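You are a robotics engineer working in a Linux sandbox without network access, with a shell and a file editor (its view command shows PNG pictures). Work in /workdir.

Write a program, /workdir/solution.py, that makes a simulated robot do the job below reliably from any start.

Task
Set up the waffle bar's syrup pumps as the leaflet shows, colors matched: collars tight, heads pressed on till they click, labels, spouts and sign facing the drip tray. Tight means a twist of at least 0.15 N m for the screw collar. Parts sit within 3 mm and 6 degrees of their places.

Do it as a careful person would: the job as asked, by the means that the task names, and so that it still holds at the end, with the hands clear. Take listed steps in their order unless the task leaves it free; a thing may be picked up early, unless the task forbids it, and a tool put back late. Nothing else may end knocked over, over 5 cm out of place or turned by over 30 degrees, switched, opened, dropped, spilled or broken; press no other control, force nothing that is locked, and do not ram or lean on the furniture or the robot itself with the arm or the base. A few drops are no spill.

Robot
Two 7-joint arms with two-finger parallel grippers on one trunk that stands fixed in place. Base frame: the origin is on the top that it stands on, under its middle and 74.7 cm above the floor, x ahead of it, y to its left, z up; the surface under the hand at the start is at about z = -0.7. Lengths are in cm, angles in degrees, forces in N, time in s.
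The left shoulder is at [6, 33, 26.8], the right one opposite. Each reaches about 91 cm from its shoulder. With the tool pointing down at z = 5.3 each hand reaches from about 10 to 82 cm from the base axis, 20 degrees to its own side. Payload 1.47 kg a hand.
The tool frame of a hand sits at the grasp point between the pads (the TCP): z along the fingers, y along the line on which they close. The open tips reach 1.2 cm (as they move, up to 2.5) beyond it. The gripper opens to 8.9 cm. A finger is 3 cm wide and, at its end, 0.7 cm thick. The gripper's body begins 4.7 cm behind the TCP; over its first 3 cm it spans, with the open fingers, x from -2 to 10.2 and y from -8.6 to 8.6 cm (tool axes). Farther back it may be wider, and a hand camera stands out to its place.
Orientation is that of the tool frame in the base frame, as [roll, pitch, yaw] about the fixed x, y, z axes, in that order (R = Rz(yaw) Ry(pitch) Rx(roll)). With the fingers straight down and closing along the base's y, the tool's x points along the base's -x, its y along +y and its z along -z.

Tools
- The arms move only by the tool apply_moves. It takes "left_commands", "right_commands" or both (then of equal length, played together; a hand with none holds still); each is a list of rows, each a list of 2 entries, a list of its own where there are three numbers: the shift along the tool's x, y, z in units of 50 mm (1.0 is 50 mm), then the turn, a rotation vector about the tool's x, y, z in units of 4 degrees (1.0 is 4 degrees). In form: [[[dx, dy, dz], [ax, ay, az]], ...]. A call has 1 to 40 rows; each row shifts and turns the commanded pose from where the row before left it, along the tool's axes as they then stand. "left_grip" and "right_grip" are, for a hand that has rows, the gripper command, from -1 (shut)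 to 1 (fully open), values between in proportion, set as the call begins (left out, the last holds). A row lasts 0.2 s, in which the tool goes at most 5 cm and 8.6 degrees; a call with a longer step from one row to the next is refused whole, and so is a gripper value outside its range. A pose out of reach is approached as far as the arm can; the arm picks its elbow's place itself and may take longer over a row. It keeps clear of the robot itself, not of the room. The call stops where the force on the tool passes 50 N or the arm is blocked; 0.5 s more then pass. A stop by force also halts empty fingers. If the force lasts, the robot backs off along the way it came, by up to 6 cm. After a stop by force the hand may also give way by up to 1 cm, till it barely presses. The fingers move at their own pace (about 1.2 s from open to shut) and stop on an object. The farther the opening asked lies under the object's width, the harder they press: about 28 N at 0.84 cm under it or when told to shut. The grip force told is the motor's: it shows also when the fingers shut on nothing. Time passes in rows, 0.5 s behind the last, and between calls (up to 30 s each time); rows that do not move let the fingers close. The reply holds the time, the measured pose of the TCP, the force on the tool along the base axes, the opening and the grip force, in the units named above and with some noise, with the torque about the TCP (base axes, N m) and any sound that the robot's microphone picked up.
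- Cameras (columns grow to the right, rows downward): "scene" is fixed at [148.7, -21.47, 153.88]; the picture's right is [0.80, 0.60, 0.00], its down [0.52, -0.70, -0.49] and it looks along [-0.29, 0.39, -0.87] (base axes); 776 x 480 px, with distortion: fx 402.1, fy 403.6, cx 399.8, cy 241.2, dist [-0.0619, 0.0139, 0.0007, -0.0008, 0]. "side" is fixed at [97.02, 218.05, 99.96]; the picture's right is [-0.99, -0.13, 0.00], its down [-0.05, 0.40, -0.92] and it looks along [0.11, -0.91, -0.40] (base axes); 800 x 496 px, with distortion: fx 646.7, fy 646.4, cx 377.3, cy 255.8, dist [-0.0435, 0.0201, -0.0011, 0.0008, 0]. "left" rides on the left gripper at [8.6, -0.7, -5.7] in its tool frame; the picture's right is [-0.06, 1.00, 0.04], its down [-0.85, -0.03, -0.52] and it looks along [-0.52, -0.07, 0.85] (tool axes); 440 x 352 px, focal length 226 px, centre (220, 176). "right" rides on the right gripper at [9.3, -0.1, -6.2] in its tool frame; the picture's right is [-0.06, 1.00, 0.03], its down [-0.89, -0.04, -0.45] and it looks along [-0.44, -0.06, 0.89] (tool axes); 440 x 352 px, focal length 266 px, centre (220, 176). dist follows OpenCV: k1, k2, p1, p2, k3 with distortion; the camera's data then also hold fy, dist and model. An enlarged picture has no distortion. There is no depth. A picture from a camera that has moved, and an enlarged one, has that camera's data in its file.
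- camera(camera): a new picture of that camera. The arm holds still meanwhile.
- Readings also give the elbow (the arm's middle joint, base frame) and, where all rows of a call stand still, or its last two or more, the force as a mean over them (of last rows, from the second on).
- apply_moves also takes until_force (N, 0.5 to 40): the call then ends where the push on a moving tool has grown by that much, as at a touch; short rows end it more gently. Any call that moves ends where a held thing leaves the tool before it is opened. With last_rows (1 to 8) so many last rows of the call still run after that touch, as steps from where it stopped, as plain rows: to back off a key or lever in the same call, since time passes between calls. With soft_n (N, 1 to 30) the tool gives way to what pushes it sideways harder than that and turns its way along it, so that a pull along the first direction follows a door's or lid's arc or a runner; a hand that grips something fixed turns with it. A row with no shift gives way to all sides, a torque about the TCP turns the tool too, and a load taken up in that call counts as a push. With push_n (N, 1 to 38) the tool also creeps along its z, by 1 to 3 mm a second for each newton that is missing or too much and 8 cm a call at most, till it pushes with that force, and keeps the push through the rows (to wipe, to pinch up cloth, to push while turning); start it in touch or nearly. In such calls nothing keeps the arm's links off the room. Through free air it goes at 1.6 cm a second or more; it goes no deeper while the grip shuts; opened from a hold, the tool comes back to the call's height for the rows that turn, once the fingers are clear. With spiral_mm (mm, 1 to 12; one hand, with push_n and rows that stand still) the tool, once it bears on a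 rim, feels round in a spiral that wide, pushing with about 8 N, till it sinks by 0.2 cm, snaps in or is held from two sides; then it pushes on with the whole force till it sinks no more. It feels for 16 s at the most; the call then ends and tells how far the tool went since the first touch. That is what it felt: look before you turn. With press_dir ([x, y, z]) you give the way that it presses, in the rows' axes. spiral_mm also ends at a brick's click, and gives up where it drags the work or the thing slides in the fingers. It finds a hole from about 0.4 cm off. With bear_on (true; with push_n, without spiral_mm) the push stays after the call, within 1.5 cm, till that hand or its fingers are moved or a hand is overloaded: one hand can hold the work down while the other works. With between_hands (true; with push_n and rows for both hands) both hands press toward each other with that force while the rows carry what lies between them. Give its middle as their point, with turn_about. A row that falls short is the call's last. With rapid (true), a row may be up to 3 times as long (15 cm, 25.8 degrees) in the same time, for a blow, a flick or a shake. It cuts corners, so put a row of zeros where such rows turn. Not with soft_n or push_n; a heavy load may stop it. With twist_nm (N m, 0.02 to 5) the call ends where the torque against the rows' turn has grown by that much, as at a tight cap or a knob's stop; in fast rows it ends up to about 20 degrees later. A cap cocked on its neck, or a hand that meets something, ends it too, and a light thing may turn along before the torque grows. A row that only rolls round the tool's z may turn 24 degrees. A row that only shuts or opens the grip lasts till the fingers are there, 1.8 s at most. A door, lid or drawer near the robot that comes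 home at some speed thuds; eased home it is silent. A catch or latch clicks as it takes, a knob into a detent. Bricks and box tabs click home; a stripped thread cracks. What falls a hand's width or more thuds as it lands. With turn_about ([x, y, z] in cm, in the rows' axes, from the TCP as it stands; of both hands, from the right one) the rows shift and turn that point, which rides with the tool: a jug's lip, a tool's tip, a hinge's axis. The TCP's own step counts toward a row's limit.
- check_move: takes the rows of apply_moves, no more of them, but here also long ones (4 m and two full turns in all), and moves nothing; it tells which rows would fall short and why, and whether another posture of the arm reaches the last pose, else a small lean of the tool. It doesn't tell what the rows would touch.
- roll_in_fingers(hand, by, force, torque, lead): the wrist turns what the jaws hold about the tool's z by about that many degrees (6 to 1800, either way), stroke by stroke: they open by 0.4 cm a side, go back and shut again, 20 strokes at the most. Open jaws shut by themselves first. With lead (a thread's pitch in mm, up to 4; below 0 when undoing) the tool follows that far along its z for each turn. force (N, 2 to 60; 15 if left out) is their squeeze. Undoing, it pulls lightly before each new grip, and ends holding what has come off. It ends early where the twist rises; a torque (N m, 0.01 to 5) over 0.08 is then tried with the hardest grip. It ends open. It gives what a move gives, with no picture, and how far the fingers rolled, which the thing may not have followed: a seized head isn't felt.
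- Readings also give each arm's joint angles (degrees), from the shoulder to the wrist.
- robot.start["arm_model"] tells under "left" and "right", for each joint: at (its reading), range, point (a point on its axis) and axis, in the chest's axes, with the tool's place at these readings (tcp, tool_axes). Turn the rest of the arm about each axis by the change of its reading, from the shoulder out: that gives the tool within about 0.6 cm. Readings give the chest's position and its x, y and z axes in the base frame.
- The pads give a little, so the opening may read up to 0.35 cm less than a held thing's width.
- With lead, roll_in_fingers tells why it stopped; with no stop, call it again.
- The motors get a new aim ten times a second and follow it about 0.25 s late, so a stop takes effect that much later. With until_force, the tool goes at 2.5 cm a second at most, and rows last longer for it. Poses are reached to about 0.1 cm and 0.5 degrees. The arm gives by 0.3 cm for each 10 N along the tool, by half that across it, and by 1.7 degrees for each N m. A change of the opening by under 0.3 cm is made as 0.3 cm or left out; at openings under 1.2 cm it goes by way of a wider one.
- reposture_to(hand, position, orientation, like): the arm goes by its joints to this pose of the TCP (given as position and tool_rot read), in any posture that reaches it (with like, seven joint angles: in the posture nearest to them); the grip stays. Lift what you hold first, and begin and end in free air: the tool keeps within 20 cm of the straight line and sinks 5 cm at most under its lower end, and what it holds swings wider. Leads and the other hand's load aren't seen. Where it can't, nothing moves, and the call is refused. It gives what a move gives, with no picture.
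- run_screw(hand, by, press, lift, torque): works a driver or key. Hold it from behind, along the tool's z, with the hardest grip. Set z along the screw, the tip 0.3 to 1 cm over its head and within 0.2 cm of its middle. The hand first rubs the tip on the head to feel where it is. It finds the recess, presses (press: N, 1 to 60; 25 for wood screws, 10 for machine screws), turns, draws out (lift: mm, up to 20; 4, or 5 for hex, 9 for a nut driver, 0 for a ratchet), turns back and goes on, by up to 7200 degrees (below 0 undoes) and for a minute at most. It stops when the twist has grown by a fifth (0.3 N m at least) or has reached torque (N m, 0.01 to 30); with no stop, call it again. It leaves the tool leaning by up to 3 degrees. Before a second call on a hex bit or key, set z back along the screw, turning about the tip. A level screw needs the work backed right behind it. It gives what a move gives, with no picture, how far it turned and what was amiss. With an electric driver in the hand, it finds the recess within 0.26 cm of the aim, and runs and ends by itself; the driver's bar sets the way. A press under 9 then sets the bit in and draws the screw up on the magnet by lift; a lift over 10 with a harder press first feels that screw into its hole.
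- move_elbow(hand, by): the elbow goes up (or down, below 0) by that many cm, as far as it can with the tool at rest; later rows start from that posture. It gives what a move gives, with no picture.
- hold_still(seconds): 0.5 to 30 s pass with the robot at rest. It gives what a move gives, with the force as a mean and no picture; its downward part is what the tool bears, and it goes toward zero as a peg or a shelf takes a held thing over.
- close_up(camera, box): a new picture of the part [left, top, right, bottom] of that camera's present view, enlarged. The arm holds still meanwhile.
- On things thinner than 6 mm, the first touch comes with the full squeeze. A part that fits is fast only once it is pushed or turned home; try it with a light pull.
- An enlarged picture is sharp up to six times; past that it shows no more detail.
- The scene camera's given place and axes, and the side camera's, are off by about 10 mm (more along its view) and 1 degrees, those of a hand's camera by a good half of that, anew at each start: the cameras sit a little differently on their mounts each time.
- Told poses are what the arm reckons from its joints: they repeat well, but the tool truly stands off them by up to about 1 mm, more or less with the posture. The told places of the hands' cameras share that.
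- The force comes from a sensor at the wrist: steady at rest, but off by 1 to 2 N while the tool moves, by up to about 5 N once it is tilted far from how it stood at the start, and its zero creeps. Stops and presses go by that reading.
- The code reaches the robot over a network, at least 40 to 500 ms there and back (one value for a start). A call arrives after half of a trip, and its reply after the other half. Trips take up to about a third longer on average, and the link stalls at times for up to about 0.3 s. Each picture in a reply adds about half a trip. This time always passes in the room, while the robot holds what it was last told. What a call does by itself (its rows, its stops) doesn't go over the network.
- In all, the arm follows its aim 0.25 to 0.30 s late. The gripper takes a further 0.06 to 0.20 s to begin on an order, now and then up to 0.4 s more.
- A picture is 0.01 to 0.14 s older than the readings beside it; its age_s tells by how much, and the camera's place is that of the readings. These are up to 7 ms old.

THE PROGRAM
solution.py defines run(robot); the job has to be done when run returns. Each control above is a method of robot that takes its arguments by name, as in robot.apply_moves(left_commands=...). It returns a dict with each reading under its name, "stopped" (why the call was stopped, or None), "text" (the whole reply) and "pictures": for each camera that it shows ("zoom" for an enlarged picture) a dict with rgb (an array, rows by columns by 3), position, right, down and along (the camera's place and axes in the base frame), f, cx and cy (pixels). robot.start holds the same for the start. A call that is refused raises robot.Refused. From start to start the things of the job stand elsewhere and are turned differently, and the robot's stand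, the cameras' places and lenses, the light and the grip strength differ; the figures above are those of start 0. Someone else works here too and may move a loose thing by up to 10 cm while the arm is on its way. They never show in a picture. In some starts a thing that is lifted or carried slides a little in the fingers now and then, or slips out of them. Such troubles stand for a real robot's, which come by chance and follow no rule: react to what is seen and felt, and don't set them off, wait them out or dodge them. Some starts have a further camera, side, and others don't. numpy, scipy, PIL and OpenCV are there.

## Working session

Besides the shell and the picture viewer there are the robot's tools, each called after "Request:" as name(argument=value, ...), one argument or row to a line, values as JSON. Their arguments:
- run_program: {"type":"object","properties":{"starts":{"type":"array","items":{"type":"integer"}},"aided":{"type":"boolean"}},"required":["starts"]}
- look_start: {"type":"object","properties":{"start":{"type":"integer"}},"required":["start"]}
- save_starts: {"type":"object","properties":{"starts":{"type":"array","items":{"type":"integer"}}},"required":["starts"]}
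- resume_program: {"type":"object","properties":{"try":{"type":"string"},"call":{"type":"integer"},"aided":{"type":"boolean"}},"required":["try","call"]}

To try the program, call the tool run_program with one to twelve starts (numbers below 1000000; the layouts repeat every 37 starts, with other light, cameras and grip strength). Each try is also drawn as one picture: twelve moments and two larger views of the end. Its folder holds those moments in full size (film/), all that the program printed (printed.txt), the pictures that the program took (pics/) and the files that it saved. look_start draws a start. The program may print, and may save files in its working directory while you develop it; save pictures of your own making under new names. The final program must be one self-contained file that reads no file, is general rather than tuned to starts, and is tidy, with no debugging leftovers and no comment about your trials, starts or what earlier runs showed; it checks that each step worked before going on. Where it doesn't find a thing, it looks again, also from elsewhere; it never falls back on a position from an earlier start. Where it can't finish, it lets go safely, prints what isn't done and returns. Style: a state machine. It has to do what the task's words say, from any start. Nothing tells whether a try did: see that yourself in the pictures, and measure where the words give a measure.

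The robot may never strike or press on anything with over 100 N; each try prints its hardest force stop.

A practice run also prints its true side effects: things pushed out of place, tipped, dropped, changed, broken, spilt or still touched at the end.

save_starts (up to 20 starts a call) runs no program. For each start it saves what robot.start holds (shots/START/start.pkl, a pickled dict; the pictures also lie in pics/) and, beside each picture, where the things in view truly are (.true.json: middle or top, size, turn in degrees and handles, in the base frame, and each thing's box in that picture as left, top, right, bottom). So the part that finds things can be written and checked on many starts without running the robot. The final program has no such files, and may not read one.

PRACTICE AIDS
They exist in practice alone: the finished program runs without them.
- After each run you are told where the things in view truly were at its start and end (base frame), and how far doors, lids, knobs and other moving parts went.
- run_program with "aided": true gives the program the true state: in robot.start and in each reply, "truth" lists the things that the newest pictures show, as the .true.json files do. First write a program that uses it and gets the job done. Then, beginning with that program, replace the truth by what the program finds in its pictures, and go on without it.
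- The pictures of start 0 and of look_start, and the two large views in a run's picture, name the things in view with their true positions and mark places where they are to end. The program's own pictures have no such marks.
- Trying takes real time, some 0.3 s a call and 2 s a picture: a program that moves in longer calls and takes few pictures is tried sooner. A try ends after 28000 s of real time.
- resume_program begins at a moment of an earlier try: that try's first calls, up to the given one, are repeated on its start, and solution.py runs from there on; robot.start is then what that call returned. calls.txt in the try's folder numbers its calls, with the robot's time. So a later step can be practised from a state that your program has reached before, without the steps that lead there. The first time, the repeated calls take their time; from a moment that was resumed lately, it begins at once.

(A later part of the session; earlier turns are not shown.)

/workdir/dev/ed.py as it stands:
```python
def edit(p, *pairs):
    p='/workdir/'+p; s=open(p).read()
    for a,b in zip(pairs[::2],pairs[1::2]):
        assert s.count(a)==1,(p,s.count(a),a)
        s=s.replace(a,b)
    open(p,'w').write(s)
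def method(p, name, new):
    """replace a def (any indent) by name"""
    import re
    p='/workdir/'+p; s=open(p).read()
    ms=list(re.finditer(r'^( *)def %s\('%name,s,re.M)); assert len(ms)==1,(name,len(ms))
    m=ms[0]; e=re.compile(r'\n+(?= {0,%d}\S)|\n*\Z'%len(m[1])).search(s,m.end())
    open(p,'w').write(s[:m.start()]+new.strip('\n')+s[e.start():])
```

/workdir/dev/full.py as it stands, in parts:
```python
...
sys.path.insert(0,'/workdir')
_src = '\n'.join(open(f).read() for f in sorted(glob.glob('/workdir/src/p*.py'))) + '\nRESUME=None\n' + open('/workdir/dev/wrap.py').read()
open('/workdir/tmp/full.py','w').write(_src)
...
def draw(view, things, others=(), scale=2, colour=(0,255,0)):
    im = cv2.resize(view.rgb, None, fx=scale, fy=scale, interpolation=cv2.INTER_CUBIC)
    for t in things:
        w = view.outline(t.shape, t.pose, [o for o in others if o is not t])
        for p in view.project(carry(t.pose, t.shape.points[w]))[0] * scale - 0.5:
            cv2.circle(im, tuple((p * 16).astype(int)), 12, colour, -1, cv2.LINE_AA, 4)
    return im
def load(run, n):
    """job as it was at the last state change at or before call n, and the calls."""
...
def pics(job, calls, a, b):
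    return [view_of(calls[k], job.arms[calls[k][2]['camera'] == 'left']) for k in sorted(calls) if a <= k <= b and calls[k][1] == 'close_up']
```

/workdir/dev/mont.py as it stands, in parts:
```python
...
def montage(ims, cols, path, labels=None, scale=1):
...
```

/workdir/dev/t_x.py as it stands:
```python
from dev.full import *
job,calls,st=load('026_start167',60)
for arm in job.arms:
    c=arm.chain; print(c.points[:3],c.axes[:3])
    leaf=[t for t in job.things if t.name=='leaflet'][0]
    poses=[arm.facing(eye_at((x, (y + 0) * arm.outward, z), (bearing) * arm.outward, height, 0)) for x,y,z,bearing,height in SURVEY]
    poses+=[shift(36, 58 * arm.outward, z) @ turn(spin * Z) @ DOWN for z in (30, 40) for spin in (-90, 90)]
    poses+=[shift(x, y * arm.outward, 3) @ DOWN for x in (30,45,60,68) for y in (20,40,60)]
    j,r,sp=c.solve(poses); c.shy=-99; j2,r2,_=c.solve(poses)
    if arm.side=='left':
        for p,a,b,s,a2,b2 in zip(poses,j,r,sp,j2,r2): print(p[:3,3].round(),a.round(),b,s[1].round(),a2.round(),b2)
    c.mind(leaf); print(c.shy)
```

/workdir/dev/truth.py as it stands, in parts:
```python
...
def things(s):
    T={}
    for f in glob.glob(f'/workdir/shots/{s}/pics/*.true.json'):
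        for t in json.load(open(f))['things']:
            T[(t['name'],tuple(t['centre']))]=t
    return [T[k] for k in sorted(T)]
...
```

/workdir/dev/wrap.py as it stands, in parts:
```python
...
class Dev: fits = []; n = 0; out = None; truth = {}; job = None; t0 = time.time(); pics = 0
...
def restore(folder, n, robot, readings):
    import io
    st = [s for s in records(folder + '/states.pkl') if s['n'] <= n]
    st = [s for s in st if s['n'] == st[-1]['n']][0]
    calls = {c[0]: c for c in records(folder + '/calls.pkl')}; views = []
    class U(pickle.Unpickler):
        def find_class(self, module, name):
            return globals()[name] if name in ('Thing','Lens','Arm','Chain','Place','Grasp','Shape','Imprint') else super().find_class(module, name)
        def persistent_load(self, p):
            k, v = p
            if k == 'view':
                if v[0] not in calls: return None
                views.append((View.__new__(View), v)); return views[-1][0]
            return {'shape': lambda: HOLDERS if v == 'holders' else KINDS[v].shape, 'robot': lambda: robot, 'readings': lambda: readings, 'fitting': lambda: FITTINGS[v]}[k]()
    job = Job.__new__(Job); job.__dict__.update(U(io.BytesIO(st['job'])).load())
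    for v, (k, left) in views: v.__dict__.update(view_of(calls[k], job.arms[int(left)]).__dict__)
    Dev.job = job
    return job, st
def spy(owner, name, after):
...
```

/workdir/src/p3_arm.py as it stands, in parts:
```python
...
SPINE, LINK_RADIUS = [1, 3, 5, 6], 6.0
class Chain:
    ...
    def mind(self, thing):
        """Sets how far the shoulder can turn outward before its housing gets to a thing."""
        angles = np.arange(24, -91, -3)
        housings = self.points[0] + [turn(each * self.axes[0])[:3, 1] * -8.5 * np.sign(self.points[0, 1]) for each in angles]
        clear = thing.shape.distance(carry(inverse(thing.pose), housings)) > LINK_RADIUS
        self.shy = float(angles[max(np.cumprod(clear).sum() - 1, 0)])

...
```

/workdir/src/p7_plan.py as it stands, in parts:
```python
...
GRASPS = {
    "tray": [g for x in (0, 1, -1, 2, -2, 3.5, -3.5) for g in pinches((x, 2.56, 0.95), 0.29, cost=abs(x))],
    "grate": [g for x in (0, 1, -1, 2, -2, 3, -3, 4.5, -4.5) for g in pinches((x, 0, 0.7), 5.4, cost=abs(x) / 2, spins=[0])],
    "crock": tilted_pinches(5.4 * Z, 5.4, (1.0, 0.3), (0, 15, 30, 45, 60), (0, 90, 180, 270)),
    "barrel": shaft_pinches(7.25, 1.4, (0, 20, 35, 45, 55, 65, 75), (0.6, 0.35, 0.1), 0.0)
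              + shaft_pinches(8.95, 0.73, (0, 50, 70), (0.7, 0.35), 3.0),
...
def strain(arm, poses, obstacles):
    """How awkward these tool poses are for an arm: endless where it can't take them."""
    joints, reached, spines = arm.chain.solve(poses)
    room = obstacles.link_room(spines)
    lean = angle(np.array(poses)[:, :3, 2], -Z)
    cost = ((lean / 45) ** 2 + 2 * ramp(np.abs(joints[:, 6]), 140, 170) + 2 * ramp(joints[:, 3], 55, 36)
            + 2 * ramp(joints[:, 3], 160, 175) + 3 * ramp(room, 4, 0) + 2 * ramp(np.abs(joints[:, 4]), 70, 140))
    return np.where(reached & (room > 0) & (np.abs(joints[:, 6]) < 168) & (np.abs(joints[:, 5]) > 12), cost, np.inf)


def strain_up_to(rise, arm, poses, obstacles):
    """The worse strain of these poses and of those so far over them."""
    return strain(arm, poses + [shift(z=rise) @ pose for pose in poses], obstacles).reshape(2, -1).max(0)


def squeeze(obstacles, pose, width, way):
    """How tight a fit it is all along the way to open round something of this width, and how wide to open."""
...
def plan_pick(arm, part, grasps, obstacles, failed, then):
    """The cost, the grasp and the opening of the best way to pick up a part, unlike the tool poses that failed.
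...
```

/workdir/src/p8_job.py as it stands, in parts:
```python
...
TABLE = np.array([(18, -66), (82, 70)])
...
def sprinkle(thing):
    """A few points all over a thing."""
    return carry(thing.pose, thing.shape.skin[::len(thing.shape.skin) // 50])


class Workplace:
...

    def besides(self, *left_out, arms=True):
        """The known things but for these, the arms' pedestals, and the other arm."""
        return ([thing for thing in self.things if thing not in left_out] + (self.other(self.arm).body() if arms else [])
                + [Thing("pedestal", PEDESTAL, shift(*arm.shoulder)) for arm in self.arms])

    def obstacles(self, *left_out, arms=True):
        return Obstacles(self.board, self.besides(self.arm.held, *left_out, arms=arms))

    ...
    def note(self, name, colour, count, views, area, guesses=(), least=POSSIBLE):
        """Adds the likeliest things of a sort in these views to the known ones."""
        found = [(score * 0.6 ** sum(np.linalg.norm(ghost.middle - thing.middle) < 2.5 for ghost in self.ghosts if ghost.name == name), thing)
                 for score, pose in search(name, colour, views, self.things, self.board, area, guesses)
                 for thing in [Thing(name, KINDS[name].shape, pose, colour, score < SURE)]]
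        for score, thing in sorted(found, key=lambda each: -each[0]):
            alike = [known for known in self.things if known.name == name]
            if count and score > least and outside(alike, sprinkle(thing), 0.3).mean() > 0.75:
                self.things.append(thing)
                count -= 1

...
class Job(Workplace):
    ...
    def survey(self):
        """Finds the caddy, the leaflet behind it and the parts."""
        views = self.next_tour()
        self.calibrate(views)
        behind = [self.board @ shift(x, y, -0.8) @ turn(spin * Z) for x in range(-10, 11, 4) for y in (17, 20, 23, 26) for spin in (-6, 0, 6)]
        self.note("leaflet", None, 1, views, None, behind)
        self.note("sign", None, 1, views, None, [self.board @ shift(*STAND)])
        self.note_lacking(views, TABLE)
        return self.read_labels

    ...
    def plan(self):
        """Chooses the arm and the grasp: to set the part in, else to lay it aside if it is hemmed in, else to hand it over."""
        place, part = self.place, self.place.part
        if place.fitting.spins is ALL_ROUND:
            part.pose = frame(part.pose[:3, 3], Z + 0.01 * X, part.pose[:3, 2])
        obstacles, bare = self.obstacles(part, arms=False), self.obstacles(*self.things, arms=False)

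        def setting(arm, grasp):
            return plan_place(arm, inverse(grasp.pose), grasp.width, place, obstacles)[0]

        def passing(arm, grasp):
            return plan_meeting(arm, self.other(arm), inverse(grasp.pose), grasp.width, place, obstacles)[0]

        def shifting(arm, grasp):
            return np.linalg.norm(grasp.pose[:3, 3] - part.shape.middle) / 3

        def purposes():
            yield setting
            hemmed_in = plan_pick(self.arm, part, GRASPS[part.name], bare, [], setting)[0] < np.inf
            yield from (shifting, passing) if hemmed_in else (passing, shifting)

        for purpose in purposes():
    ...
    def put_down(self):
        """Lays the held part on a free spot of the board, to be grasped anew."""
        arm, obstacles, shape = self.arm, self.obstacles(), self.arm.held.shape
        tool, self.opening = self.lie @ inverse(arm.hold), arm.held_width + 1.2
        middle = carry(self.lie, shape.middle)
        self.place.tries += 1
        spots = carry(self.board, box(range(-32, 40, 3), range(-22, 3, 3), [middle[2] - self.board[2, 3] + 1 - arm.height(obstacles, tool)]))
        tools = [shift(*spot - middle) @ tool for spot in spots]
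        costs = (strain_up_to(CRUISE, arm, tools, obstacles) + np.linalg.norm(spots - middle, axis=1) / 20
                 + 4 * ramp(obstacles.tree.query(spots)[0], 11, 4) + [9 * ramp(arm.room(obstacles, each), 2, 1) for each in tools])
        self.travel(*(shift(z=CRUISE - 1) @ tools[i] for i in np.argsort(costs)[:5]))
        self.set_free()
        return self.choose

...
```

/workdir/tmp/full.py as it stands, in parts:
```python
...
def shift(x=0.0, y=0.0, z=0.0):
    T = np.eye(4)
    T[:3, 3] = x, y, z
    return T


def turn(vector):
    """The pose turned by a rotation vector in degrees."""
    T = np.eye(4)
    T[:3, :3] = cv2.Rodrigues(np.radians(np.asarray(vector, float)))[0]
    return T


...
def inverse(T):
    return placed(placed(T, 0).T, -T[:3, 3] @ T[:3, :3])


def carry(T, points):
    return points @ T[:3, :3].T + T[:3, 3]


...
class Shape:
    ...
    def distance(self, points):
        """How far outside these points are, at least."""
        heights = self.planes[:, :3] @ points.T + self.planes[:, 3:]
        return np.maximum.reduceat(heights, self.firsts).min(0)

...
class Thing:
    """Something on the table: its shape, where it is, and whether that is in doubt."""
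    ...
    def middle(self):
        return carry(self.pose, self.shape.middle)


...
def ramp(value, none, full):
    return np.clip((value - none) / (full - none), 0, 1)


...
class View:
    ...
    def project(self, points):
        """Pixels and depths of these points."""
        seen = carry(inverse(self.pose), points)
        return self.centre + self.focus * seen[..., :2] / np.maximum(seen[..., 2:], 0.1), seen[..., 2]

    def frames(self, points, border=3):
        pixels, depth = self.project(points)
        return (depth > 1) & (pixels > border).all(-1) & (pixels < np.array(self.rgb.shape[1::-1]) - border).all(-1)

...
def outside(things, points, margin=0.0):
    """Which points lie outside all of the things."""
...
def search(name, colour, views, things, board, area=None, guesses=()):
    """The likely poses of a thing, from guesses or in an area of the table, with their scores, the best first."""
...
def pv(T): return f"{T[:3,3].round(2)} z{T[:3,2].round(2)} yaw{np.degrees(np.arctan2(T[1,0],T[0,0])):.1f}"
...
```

```bash
cd /workdir && python - <<'E'
from dev.ed import *
edit('dev/wrap.py','''    Dev.job = job
    return job, st''','''    for arm in job.arms:
        if not hasattr(arm.chain, 'shy'):
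            arm.chain.shy = 24.0
            for t in job.things:
                if t.name == 'leaflet': arm.chain.mind(t)
    Dev.job = job
    return job, st''')
E
sed -i 's/    j,r,sp=c.solve/    c.shy=24; j,r,sp=c.solve/' dev/t_x.py; python -m dev.t_x
```

```text
[[  6.01 -33.    26.8 ]
 [  6.01 -33.    26.8 ]
 [ 10.32 -49.6   50.56]] [[ 0.    0.    1.  ]
 [-0.97 -0.25  0.  ]
 [ 0.15 -0.57  0.81]]
-21.0
[[ 6.01 33.   26.8 ]
 [ 6.01 33.   26.8 ]
 [-1.32 54.4  45.43]] [[ 0.    0.   -1.  ]
 [ 0.95  0.32  0.  ]
 [ 0.25 -0.73 -0.64]]
[44. 45. 33.] [ 27.   1. -42.  97.  -5. 101. 160.] True [11. 34. 56.] [-14.   1.   0.  97.  -5. 101. 160.] True
[48. 13. 26.] [ 27.  -1.  -3. 112.   2.  70. 116.] True [10. 31. 56.] [ 24.  -1.   0. 112.   2.  70. 116.] True
[61.  6. 25.] [27. 35. -2. 63.  1. 88. 27.] True [25. 23. 48.] [26. 35.  0. 63.  0. 88. 28.] True
[55. 14. 33.] [ 26.  -8.  -0. 116. -16.  52.  36.] True [ 7. 32. 57.] [ 26.  -8.  -0. 116. -16.  52.  36.] True
[52. 42. 33.] [ 27. -21. -33. 123. -14.  56.   2.] True [ 2. 38. 56.] [-12. -17.  -0. 123.   2.  55. -10.] True
[40. 42. 33.] [ 27. -50. -30. 139. -28.  68.  11.] True [-10.  44.  49.] [-16. -41.  -0. 140.   3.  62. -15.] True
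[47. -2. 24.] [  36.   19.    1.   88.    8.   80. -143.] True [18. 24. 53.] [  36.   19.    1.   88.    8.   80. -143.] True
[44. 23. 33.] [  27.   -2.  -17.  100.    8.   99. -159.] True [10. 32. 56.] [  10.   -2.   -0.  100.    8.   99. -160.] True
[36. 58. 30.] [ 27. -33. -53. 121. -26.  81.  74.] True [-4. 43. 53.] [-40. -17.   0. 123.   0.  75.  50.] True
[36. 58. 30.] [  27.  -33.  -53.  121.  -26.   81. -107.] True [-4. 43. 53.] [ -40.  -17.   -0.  123.   -0.   75. -130.] True
[36. 58. 40.] [ 27. -28. -49. 104. -21.  95.  70.] True [-2. 41. 54.] [-40. -15.   0. 105.   0.  91.  50.] True
[36. 58. 40.] [  27.  -28.  -49.  104.  -21.   95. -110.] True [-2. 41. 54.] [ -40.  -15.   -0.  105.   -0.   91. -130.] True
[30. 20.  3.] [  28.  -11.    0.  169.    0.   22. -152.] True [ 6. 33. 57.] [  28.  -11.    0.  169.    0.   22. -152.] True
[30. 40.  3.] [  27.  -22.  -55.  171.  -40.   28. -169.] True [ 1. 40. 55.] [-16. -15.   0. 173.   0.  22. 164.] True
[30. 60.  3.] [ 45. -38. -99. 147. -60.  44. 174.] True [-3. 50. 49.] [-48.   4.   0. 152.  -0.  24. 132.] True
[45. 20.  3.] [  27.   11.   -8.  141.    3.   27. -164.] True [16. 29. 55.] [  18.   11.    0.  141.   -0.   27. -162.] True
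[45. 40.  3.] [ 27.  11. -35. 144.  14.  27. 159.] True [16. 31. 55.] [-10.   9.   0. 144.  -0.  26. 170.] True
[45. 60.  3.] [ 25.  41. -62. 124.  52.  47. 110.] True [27. 28. 47.] [-35.  20.   0. 128.  -0.  32. 145.] True
[60. 20.  3.] [  27.   33.  -15.  108.   12.   41. -175.] True [25. 25. 49.] [  14.   32.   -0.  108.   -0.   40. -166.] True
[60. 40.  3.] [ 27.  37. -37. 109.  32.  44. 152.] True [26. 26. 48.] [ -7.  30.   0. 111.  -0.  39. 173.] True
[60. 60.  3.] [ 20.  66. -67.  90.  64.  69. 120.] True [34. 28. 37.] [-27.  40.   0.  94.  -0.  46. 153.] True
[68. 20.  3.] [  27.   47.  -20.   84.   18.   52. -179.] True [29. 23. 43.] [  12.   45.   -0.   85.   -0.   50. -168.] True
[68. 40.  3.] [ 26.  54. -44.  86.  41.  58. 151.] True [31. 25. 41.] [ -6.  43.  -0.  88.  -0.  49. 174.] True
[68. 60.  3.] [ 10.  78. -73.  63.  72.  80. 130.] True [35. 33. 31.] [-24.  55.  -0.  68.  -0.  58. 156.] True
21.0
```

```bash
cd /workdir && python - <<'E'
from dev.ed import *
edit('src/p3_arm.py',
'''        clear = thing.shape.distance(carry(inverse(thing.pose), housings)) > LINK_RADIUS
''','''        clear = cKDTree(carry(thing.pose, thing.shape.skin)).query(housings)[0] > LINK_RADIUS
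''')
edit('src/p7_plan.py',
'''    cost = ((lean / 45) ** 2 + 2 * ramp(np.abs(joints[:, 6]), 140, 170) + 2 * ramp(joints[:, 3], 55, 36)
''','''    cost = ((lean / 45) ** 2 + 3 * ramp(joints[:, 0] - arm.chain.shy, 0, -10)
            + 2 * ramp(np.abs(joints[:, 6]), 140, 170) + 2 * ramp(joints[:, 3], 55, 36)
''')
method('src/p7_plan.py','strain_up_to','''
def strain_up_to(rise, arm, poses, obstacles):
    """The worst strain of these poses, of those so far over them, and of those drawn back from there."""
    raised = [shift(z=rise) @ pose for pose in poses]
    return strain(arm, poses + raised + [shift(z=-3) @ pose @ shift(z=-6) for pose in raised], obstacles).reshape(3, -1).max(0)
''')
edit('src/p8_job.py',
'''        self.note("leaflet", None, 1, views, None, behind)
''','''        pose = search("leaflet", None, views, self.things, self.board, None, behind)[0][1]
        self.note("leaflet", None, 1, views, None, [pose @ shift(0, y) @ turn(spin * Z) for y in (0, -1.5, 1.5) for spin in (0, -4, 4)])
        for arm, thing in itertools.product(self.arms, self.things[-1:]):
            arm.chain.mind(thing)
''',
'''        obstacles, bare = self.obstacles(part, arms=False), self.obstacles(*self.things, arms=False)
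''','''        obstacles, bare = self.obstacles(part, arms=False), self.obstacles(*self.things, arms=False)
        lowest = carry(part.pose, part.shape.corners)[:, 2].min()
        handy = Thing(part.name, part.shape, shift(*(self.caddy.middle - part.middle)[:2], self.board[2, 3] - lowest) @ part.pose)
''',
'''            hemmed_in = plan_pick(self.arm, part, GRASPS[part.name], bare, [], setting)[0] < np.inf
            yield from (shifting, passing) if hemmed_in else (passing, shifting)
''','''            ill_placed = plan_pick(self.arm, handy, GRASPS[part.name], bare, [], setting)[0] < np.inf
            yield from (shifting, passing) if ill_placed else (passing, shifting)
''',
'else to lay it aside if it is hemmed in, else','else to lay it elsewhere if that helps, else')
edit('src/p8_job.py','''        for arm, thing in itertools.product(self.arms, self.things[-1:]):
            arm.chain.mind(thing)
''','''        for arm, leaflet in itertools.product(self.arms, self.named("leaflet")):
            arm.chain.mind(leaflet)
''','''    def besides(self''','''    def named(self, name):
        return [thing for thing in self.things if thing.name == name]

    def besides(self''','''            alike = [known for known in self.things if known.name == name]
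            if count and score > least and outside(alike, sprinkle(thing), 0.3).mean() > 0.75:''','''            if count and score > least and outside(self.named(name), sprinkle(thing), 0.3).mean() > 0.75:''')
E
cat > dev/t_x.py <<'E'
from dev.full import *
import glob
for run in sorted(glob.glob('/workdir/runs/026*')):
    job,calls,st=load(run.split('/')[-1],35)
    views=pics(job,calls,1,34); self=job; self.things=self.things[:2]
    behind = [self.board @ shift(x, y, -0.8) @ turn(spin * Z) for x in range(-10, 11, 4) for y in (17, 20, 23, 26) for spin in (-6, 0, 6)]
    if '165' in run:
        s,pose = search("leaflet", None, views, self.things, self.board, None, behind)[0]
        s2,p2=search("leaflet", None, views, self.things, self.board, None, [pose @ shift(0, y) @ turn(spin * Z) for y in (0, -1.5, 1.5) for spin in (0, -4, 4)])[0]
        print(s,pv(pose),s2,pv(p2),pv(inverse(self.board)@p2))
    print(run[-3:],[a.chain.shy for a in job.arms])
E
python -m dev.t_x; grep -v "^ *[0-9]* *\.\(pic\|[lr]\)" runs/026_start167/trace.txt | sed -n 1,90p | cut -c1-190
```

```text
149 [-90.0, -21.0]
150 [-90.0, -21.0]
151 [-90.0, -18.0]
156 [-90.0, -57.0]
158 [-90.0, -21.0]
162 [-90.0, -36.0]
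0.9136725800888401 [19.07 -2.76 -0.88] z[-0. -0.  1.] yaw89.9 0.9375457627597011 [19.08 -2.76 -0.82] z[-0. -0.  1.] yaw89.9 [ 1.55 22.83 -0.68] z[-0. -0.  1.] yaw5.3
165 [-6.0, -90.0]
166 [-90.0, -18.0]
167 [-27.0, 9.0]
175 [-90.0, -24.0]
176 [-27.0, -90.0]
182 [-90.0, -9.0]
   0 == survey [None] right 0s
  31    !l repos 0  [47.32, -2.16, 24.42] [-178.1, -10.9, -178.0] F [-0.2, 0.2, -0.4] w 8.89 {'the left upper arm leant on something, up to 5 N': ''}
  34  search caddy  [0.78, 0.48, 0.27, 0.26] [39.25  3.72 -0.64] z[ 0. -0.  1.] yaw96.1 ERR[ 0.18  0.16 -0.84] tilt 0.0/0 yaw 97.0 3.4s
  34    fit calibrate 16 share 0.65 [-0.17 -0.12  0.75] 0.5
  34    fit calibrate 16 share 0.65 [-0.  0. -0.] 0.0
  34    fit calibrate 16 share 0.65 [ 0. -0.  0.] 0.0
  34    fit calibrate 16 share 0.65 [-0. -0.  0.] 0.0
  34    fit calibrate 16 share 0.29 [ 0.11 -0.28 -0.01] 2.3
  34    fit calibrate 16 share 0.30 [-0.14 -0.02  0.08] 0.5
  34    fit calibrate 16 share 0.30 [-0.15  0.02 -0.02] 0.0
  34    fit calibrate 16 share 0.30 [-0.03  0.01  0.  ] 0.1
  34    fit calibrate 16 share 0.26 [ 0.31  0.58 -0.33] 1.5
  34    fit calibrate 16 share 0.28 [0.06 0.13 0.22] 1.2
  34    fit calibrate 16 share 0.28 [0.06 0.11 0.15] 0.2
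  34    fit calibrate 16 share 0.28 [0.01 0.04 0.05] 0.1
  34    fit calibrate 16 share 0.25 [ 0.73 -0.7   0.29] 2.3
  34    fit calibrate 16 share 0.26 [ 0.19 -0.06 -0.  ] 0.6
  34    fit calibrate 16 share 0.27 [ 0.14  0.03 -0.12] 0.4
  34    fit calibrate 16 share 0.27 [ 0.03  0.03 -0.01] 0.2
  34  search leaflet  [1.37, 0.75, 0.72, 0.72] [17.47  0.02 -0.35] z[-0. -0.  1.] yaw99.6  5.9s
  34  search sign  [1.15] [ 42.22 -27.78   0.58] z[0. 0. 1.] yaw96.3 ERR[-0.08  0.03 -0.02] tilt 0.2/0 yaw -83.0 0.2s
  34  search grate  [1.14, 0.65, 0.52, 0.51] [58.27 11.82  0.15] z[0. 0. 1.] yaw96.4 ERR[-0.03  0.02 -0.05] tilt 0.3/0 yaw 97.0 8.1s
  34  search tray  [0.9, 0.59, 0.54, 0.5] [ 61.65 -16.98  -0.13] z[0.02 0.01 1.  ] yaw-83.5 ERR[ 0.06  0.03 -0.33] tilt 1.2/0 yaw 97.0 5.3s
  34  search head red [1.26, 0.64] [56.85 37.79  0.18] z[-0.02 -0.06  1.  ] yaw81.2 ERR[0.09 0.01 0.05] tilt 3.6/0 yaw 81.0 3.4s
  34  search head orange [1.08, 0.53, 0.3, 0.26] [47.85 36.34  0.18] z[-0.01 -0.    1.  ] yaw71.5 ERR[0.03 0.1  0.06] tilt 0.8/0 yaw 72.0 4.3s
  34  search head blue [1.23, 0.68] [43.15 46.45  0.22] z[ 0.06 -0.04  1.  ] yaw157.6 ERR[-0.02  0.14  0.1 ] tilt 4.1/0 yaw 158.0 3.4s
  34  search crock red [1.0, 0.26, 0.26, 0.25] [ 50.83 -19.71   0.28] z[ 0. -0.  1.] yaw7.4 ERR[-0.05  0.09  0.08] tilt 0.2/0 yaw 97.0 4.3s
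  34  search crock orange [0.98, 0.41, 0.33, 0.28] [ 40.01 -17.98   0.26] z[0.01 0.01 1.  ] yaw-100.0 ERR[-0.04  0.06  0.06] tilt 0.9/0 yaw -100.0 4.7s
  34  search crock blue [1.29, 0.38, 0.35, 0.33] [ 54.16 -37.41  -0.51] z[-0.    0.01  1.  ] yaw149.4 ERR[-0.05  0.04  0.09] tilt 0.7/0 yaw -31.0 2.7s
  34  search collar  [1.26, 1.19, 0.95, 0.43] [ 14.27 -27.53   0.29] z[-0.34 -0.25  0.91] yaw-23.3 ERR[-27.41 -55.23   0.01] tilt 25.1/0 yaw 101.0 4.2s
  34  search barrel  [1.13, 0.98, 0.67, 0.56] [49.82 38.2   0.79] z[-0.31  0.94  0.13] yaw-162.6 ERR[ 0.03 -0.    0.18] tilt 82.3/81 yaw -163.0 4.2s
  34  search barrel  [0.31, 0.29, 0.25, 0.2] [54.76 22.28  2.13] z[ 0.24 -0.95 -0.18] yaw14.4 ERR[  7.79 -25.58  -0.09] tilt 100.3/81 yaw -163.0 5.8s
  34  search barrel  [0.24, 0.21, 0.2, 0.2] [55.95 11.94  1.81] z[-0.03  0.99 -0.13] yaw-175.9 ERR[  7.6  -26.01  -0.17] tilt 97.7/81 yaw -163.0 5.3s
  34 == read_labels [None] left 369s
  36 == take_stock [None] left 395s
  36 == seek [None] left 395s
  70  search barrel  [0.33, 0.25, 0.23, 0.21] [ 54.58 -37.7    0.95] z[-0.02 -0.13  0.99] yaw77.0 ERR[ 18.8  -75.58   4.7 ] tilt 7.7/81 yaw -67.0 5.4s
  70  search barrel  [0.3, 0.26, 0.25, 0.23] [54.36 23.11  2.07] z[ 0.29 -0.94 -0.16] yaw16.6 ERR[  7.62 -24.71  -0.04] tilt 99.2/81 yaw -163.0 4.5s
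  70  search barrel  [0.26, 0.26, 0.26, 0.2] [33.37 30.25  2.88] z[-0.18  0.93 -0.33] yaw-151.7 ERR[-3.26 -2.23 -0.12] tilt 109.4/81 yaw -67.0 4.1s
  70 == take_stock [None] left 485s
  70 == seek [None] left 485s
 104  search barrel  [0.38, 0.35, 0.31, 0.28] [20.66 65.93  4.17] z[-0.95  0.06 -0.29] yaw-98.2 ERR[-12.41  24.85   1.69] tilt 107.0/74 yaw 156.0 3.9s
 104  search barrel  [0.34, 0.31, 0.22, 0.2] [ 26.28 -57.71   3.58] z[-0.24 -0.88 -0.4 ] yaw-24.2 ERR[-10.65 -99.41   0.23] tilt 113.6/81 yaw -67.0 4.4s
 104  search barrel  [0.46, 0.35, 0.33, 0.32] [ 51.66 -39.41  -0.37] z[0.14 0.29 0.95] yaw3.4 ERR[ 16.68 -75.12   3.16] tilt 18.9/81 yaw -67.0 4.7s
 104 == take_stock [None] left 584s
 111  search barrel  [0.14, 0.13, 0.13, 0.11] [ 53.49 -40.9    0.78] z[-0.05  0.4   0.92] yaw29.1 ERR[ 17.51 -76.08   4.16] tilt 23.6/81 yaw -67.0 1.3s
 111 == choose [None] right 612s
 111 == locate [tray] right 612s
 117  search tray  [0.93, 0.73, 0.59, 0.58] [ 61.62 -17.02   0.12] z[0. 0. 1.] yaw-83.6 ERR[ 0.02 -0.02 -0.08] tilt 0.2/0 yaw 97.0 1.5s
 117  refine tray [ 61.62 -17.01   0.11] z[-0.  0.  1.] yaw-83.6 ERR[ 0.02 -0.01 -0.09] tilt 0.0/0 yaw 97.0
 117  misfit [26.    0.7   0.21]
 117 == plan [tray] right 627s
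 117  plan_pick right 1.6 [ 64.16 -16.73   3.39] z[ 0. -0. -1.] yaw-83.6 2.49 0.4s
 117 == pick [tray] right 628s
 121    fit pick 1 share 0.60 [-0.03 -0.03 -0.01] 0.2
 121    fit pick 3 share 0.57 [ 0.01 -0.01  0.01] 0.3
 121  refine tray [ 61.61 -17.02   0.11] z[-0.  0.  1.] yaw-83.6 ERR[ 0.01 -0.02 -0.09] tilt 0.0/0 yaw 97.0
 126    fit __init__ 1 share 0.74 [-0.05 -0.01  0.03] 0.2
 127 == carry_over [tray] right 647s
 131    caddy 1 share 0.75 [-0.03  0.02] 0.1 stray 0.05 
 132  hold  0.71 0.72 vs grasp [ 0.04  0.   -0.02] [0. 0. 0.] ERR[ 0.   -0.01 -0.04] tilt 0.1/0 yaw 96.0
 133 == insert [tray] right 662s
 134    !r apply 16 {'until_force': 4} [49.54, 4.86, 4.06] [180.0, -0.1, -83.5] F [-0.1, 0.3, 0.3] w 0.27 {'stopped': 'TOUCH'}
 134  above -0.01
 136 == check [tray] right 670s
 144    caddy 2 share 0.66 [-0.01 -0.01] 0.1 stray 0.04 ERR[ 0.01  0.02 -0.09] tilt 0.0/0 yaw 97.0
 144  search tray  [1.19] [47.06  4.53  0.78] z[-0.01 -0.    1.  ] yaw-83.5 ERR[ 0.05  0.03 -0.12] tilt 0.8/0 yaw 96.0 0.1s
 144  refine tray [47.05  4.53  0.77] z[-0. -0.  1.] yaw-83.5 ERR[ 0.05  0.03 -0.13] tilt 0.0/0 yaw 96.0
 144  misfit [0.07 0.05 0.17]
 144 == choose [tray] right 680s
 144 == locate [grate] right 680s
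 151  search grate  [0.98, 0.59, 0.53, 0.5] [58.31 11.78  0.15] z[-0.01 -0.    1.  ] yaw96.4 ERR[ 0.01 -0.02 -0.05] tilt 0.4/0 yaw 97.0 2.4s
 151  refine grate [58.31 11.77  0.12] z[-0.  0.  1.] yaw96.4 ERR[ 0.01 -0.03 -0.08] tilt 0.0/0 yaw 97.0
 151  misfit [13.39  1.9   0.21]
 151 == plan [grate] left 697s
 151  plan_pick left 4.1 [58.31 11.77  2.93] z[ 0. -0. -1.] yaw-83.6 7.6000000000000005 0.7s
 151 == pick [grate] left 698s
 155    fit pick 1 share 0.43 [-0.02 -0.1  -0.02] 1.1
 155    fit pick 3 share 0.51 [0.   0.   0.03] 0.5
 155  refine grate [58.3  11.73  0.12] z[-0.  0.  1.] yaw96.6 ERR[-0.   -0.07 -0.08] tilt 0.0/0 yaw 97.0
 160    fit __init__ 1 share 0.79 [-0.03 -0.03 -0.13] 0.2
 161 == carry_over [grate] left 718s
 165    caddy 1 share 0.68 [-0.04 -0.02] 0.1 stray 0.08 
 166  hold  0.91 0.91 vs grasp [ 0.02  0.   -0.09] [0. 0. 0.] ERR[-0.04 -0.11 -0.03] tilt 0.1/0 yaw 97.0
 167 == insert [grate] left 729s
 168    !l apply 16 {'until_force': 4} [47.14, 4.52, 4.86] [179.8, 0.0, -83.4] F [0.4, 0.2, 0.2] w 5.38 {'stopped': 'TOUCH'}
 168  above 0.12
 170 == check [grate] left 739s
 178    caddy 2 share 0.68 [-0.01 -0.01] 0.2 stray 0.06 ERR[ 0.01  0.02 -0.09] tilt 0.0/0 yaw 97.0
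 178  search grate  [0.82] [47.11  4.51  2.12] z[ 0.02 -0.    1.  ] yaw96.5 ERR[-0.08 -0.09  0.02] tilt 1.3/0 yaw 97.0 0.1s
```

```bash
cd /workdir && python - <<'E'
from dev.ed import *
edit('src/p8_job.py','''        pose = search("leaflet", None, views, self.things, self.board, None, behind)[0][1]
        self.note("leaflet", None, 1, views, None, [pose @ shift(0, y) @ turn(spin * Z) for y in (0, -1.5, 1.5) for spin in (0, -4, 4)])
''','''        self.note("leaflet", None, 1, views, None, behind)
''')
E
cat > dev/t_x.py <<'E'
from dev.full import *
from dev.truth import things
for t in things(19):
    if t['name'].split()[-1] in('barrel','collar'): print(t)
job,calls,st=load('026_start167',111)
print(pv(job.board)); 
for t in job.things:
    if t.name in('barrel','collar'): print(t.name,pv(t.pose),t.middle.round(1))
seen={}
for c in calls.values():
    if isinstance(c[3],dict):
        for t in c[3].get('truth') or []:
            if t['name'].split()[-1] in('barrel','collar'): seen.setdefault((t['name'],tuple(t['centre']),t['yaw'],t['tilt']),c[0])
for k,v in seen.items(): print(v,k)
V=pics(job,calls,1,104); P=carry(job.board,np.array([[31,0.5,2.]]))
ims=[];ns=[]
for v in V:
    p,d=v.project(P)
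    if v.frames(P,40)[0] and d[0]<50:
        r=11*v.focus/d[0]; M=np.array([[200/r,0,200-p[0,0]*200/r],[0,200/r,200-p[0,1]*200/r]])
        ims.append(cv2.warpAffine(v.rgb,M,(400,400),flags=cv2.INTER_CUBIC)); ns.append(v.n)
montage(ims[:12],4,'tmp/m.png',ns[:12],1)
E
python -m dev.t_x
```

```text
{'name': 'pump barrel', 'centre': [28.2, 41.4, 1.0], 'size': [2.7, 2.7, 10.2], 'yaw': 156.0, 'tilt': 74, 'foot_top_z': [-1.8, 3.9], 'box': [282, 43, 348, 76]}
{'name': 'pump barrel', 'centre': [35.7, 37.2, 1.3], 'size': [2.7, 2.7, 10.2], 'yaw': -67.0, 'tilt': 81, 'foot_top_z': [-1.4, 3.9], 'box': [273, 78, 290, 143]}
{'name': 'pump barrel', 'centre': [48.2, 43.0, 1.3], 'size': [2.7, 2.7, 10.2], 'yaw': -163.0, 'tilt': 81, 'foot_top_z': [-1.1, 3.6], 'box': [275, 171, 333, 187]}
{'name': 'screw collar', 'centre': [36.7, 38.1, 4.2], 'size': [3.8, 3.8, 1.6], 'yaw': -110.0, 'tilt': 132, 'foot_top_z': [1.8, 6.5], 'box': [276, 109, 303, 137]}
{'name': 'screw collar', 'centre': [41.4, 27.5, 1.0], 'size': [3.8, 3.8, 1.6], 'yaw': 101.0, 'tilt': 0, 'foot_top_z': [0.2, 1.8], 'box': [209, 132, 231, 156]}
{'name': 'screw collar', 'centre': [51.5, 53.2, 0.2], 'size': [3.8, 3.8, 1.6], 'yaw': -41.0, 'tilt': 0, 'foot_top_z': [-0.6, 1.0], 'box': [340, 183, 364, 203]}
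[39.13  3.57  0.11] z[-0. -0.  1.] yaw96.7
collar [ 14.27 -27.53   0.29] z[-0.34 -0.25  0.91] yaw-23.3 [ 14.  -27.7   1. ]
collar [41.42 27.55  0.27] z[-0.02  0.05  1.  ] yaw3.5 [41.4 27.6  1. ]
collar [51.68 53.38 -0.39] z[-0.07 -0.12  0.99] yaw167.1 [51.6 53.3  0.4]
barrel [49.82 38.2   0.79] z[-0.31  0.94  0.13] yaw-162.6 [48.2 43.   1.5]
barrel [26.34 36.84 -0.25] z[0.35 0.89 0.29] yaw154.2 [28.1 41.4  1.2]
0 ('pump barrel', (28.2, 41.4, 1.0), 156.0, 74)
0 ('pump barrel', (35.7, 37.2, 1.3), -67.0, 81)
0 ('pump barrel', (48.2, 43.0, 1.3), -163.0, 81)
0 ('screw collar', (41.4, 27.5, 1.0), 101.0, 0)
0 ('screw collar', (51.5, 53.2, 0.2), -41.0, 0)
0 ('screw collar', (36.7, 38.1, 4.2), -110.0, 132)
302 ('pump barrel', (48.2, 43.0, 4.8), -163.0, 81)
303 ('pump barrel', (48.2, 42.9, 12.7), -163.0, 81)
304 ('pump barrel', (40.1, -4.7, 20.9), -63.0, 0)
305 ('pump barrel', (40.1, -4.7, 16.9), -63.0, 0)
308 ('pump barrel', (40.1, -4.7, 16.1), -63.0, 0)
309 ('pump barrel', (40.1, -4.7, 11.3), -63.0, 0)
310 ('pump barrel', (40.2, -4.7, 8.9), -63.0, 0)
334 ('pump barrel', (28.1, 41.4, 1.0), 156.0, 74)
336 ('pump barrel', (28.1, 41.4, 4.5), 156.0, 74)
337 ('pump barrel', (28.2, 41.4, 13.3), 156.0, 74)
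338 ('pump barrel', (39.1, 3.6, 20.9), -51.0, 2)
339 ('pump barrel', (39.1, 3.7, 16.9), -51.0, 2)
342 ('pump barrel', (39.1, 3.7, 16.1), -51.0, 2)
343 ('pump barrel', (39.1, 3.6, 11.6), -51.0, 2)
344 ('pump barrel', (39.1, 3.7, 8.9), -51.0, 1)
345 ('pump barrel', (39.2, 3.6, 8.9), -50.0, 0)
```

View /workdir/tmp/m.png

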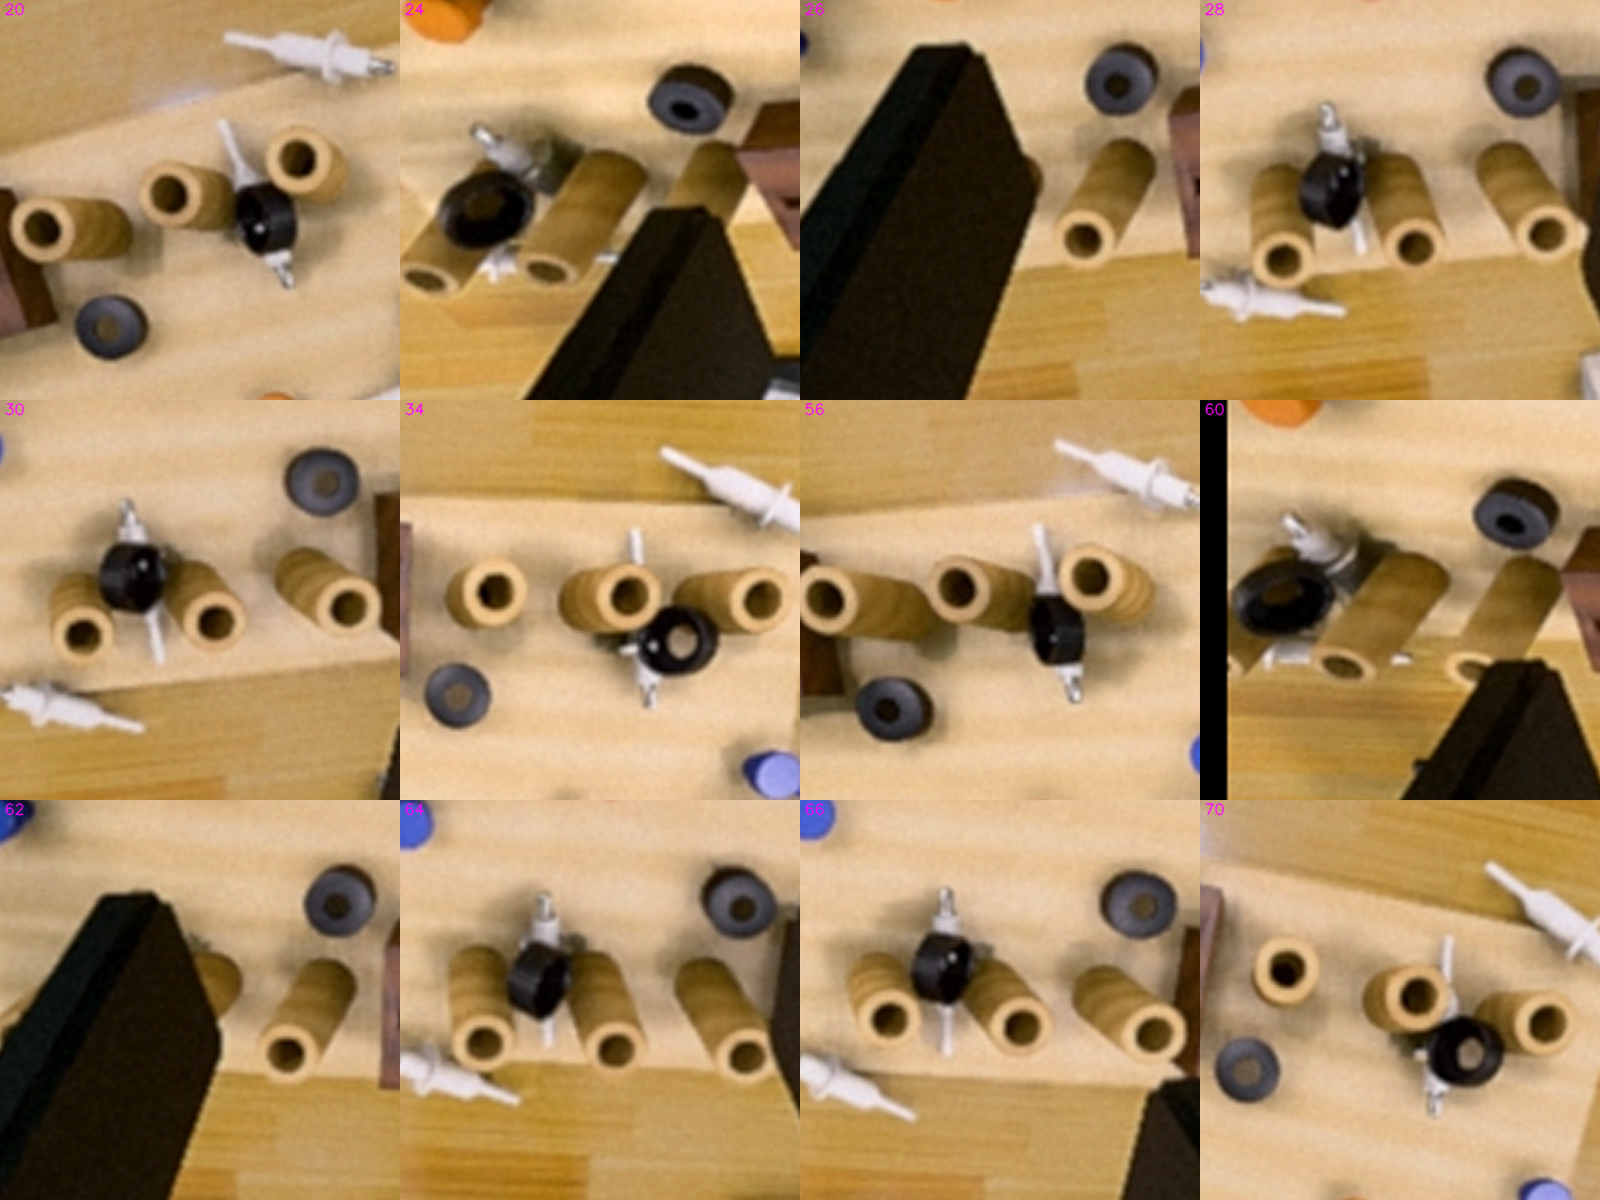

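```bash
cd /workdir && python - <<'E'
from dev.ed import *
edit('src/p8_job.py','''            if count and score > least and outside(self.named(name), sprinkle(thing), 0.3).mean() > 0.75:
''','''            on_table = np.allclose(thing.middle[:2], np.clip(thing.middle[:2], *TABLE), atol=2)
            if count and score > least and on_table and outside(self.named(name), sprinkle(thing), 0.3).mean() > 0.75:
''')
E
cat dev/t_sur.py; cat > dev/t_x.py <<'E'
from dev.full import *
job,calls,st=load('026_start167',111)
V=pics(job,calls,1,34); ims=[];ns=[]
T=[t for t in job.things if t.name=='collar']
for v in V:
    for P in (np.array([[14,-27.7,0.]]),np.array([[14,27.7,0.]])):
      if v.frames(P,10)[0]:
        im=draw(v,T)
        for x in (0,5,10,15,20,25):
            for y in (20,25,30,35,40,45):
                cv2.circle(im,tuple((2*v.project(np.array([x,y*np.sign(P[0,1]),-.7]))[0]).astype(int).tolist()),2,(255,0,0),-1)
        ims.append(im); ns.append(v.n)
montage(ims[:4],2,'tmp/m.png',ns[:4],0.8)
E
python -m dev.t_x
```

```text
"""python -m dev.t_sur 'glob' [all]: redo the survey's search on recorded views, compare with the layout's truth"""
from dev.full import *
import dev.full as F
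from dev.truth import things as tthings
COL={'maple':'orange','blueberry':'blue','strawberry':'red'}
for r in sorted(glob.glob('runs/'+sys.argv[1])):
    r=r.split('/')[1]; n=[s for s in records(f'runs/{r}/states.pkl') if s['name']=='read_labels'][0]['n']
    job,calls,st=load(r,n); V=pics(job,calls,1,n)[-16:]; t0=time.process_time()
    S={}; old=F.search
    def spy_(name,colour,*a,**k):
        f=old(name,colour,*a,**k); S[name,colour]=distinct(sorted(S.get((name,colour),[])+f,key=lambda e:-e[0])); return f
    F.search=spy_
    if len(sys.argv)>2: job.next_tour=lambda: V; job.survey()
    else: job.things=job.things[:4]; job.note_lacking(V,TABLE)
    F.search=old
    T=tthings(int(r.split('start')[1])%37); out=[]
    for (name,colour),f in S.items():
        ts=[t for t in T if t['name'].split()[-1]==name and (not colour or COL.get(t['name'].split()[0],t['name'].split()[0])==colour)]
        ok=[any(np.linalg.norm((carry(p,np.array(MID[name],float))-t['centre'])[:2])<2.5 for t in ts) for _,p in f]
        good=[round(float(s)*100) for (s,_),o in zip(f,ok) if o][:len(ts)]
        known=[t for t in job.things if t.name==name]
        bad=[round(float(s)*100) for (s,p),o in zip(f,ok) if not o and (len(good)<len(ts) or outside(known,sprinkle(Thing(name,KINDS[name].shape,p)),.3).mean()>.75)][:1]
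        out.append(f"{name[:3]}{(colour or '')[:1]} {'/'.join(map(str,good))}|{bad[0] if bad else ''}"+('!!!' if len(good)<len(ts) or bad and good and min(good)<=bad[0] else ''))
    print(r,' '.join(out),f'{time.process_time()-t0:.0f}s',flush=True)
```

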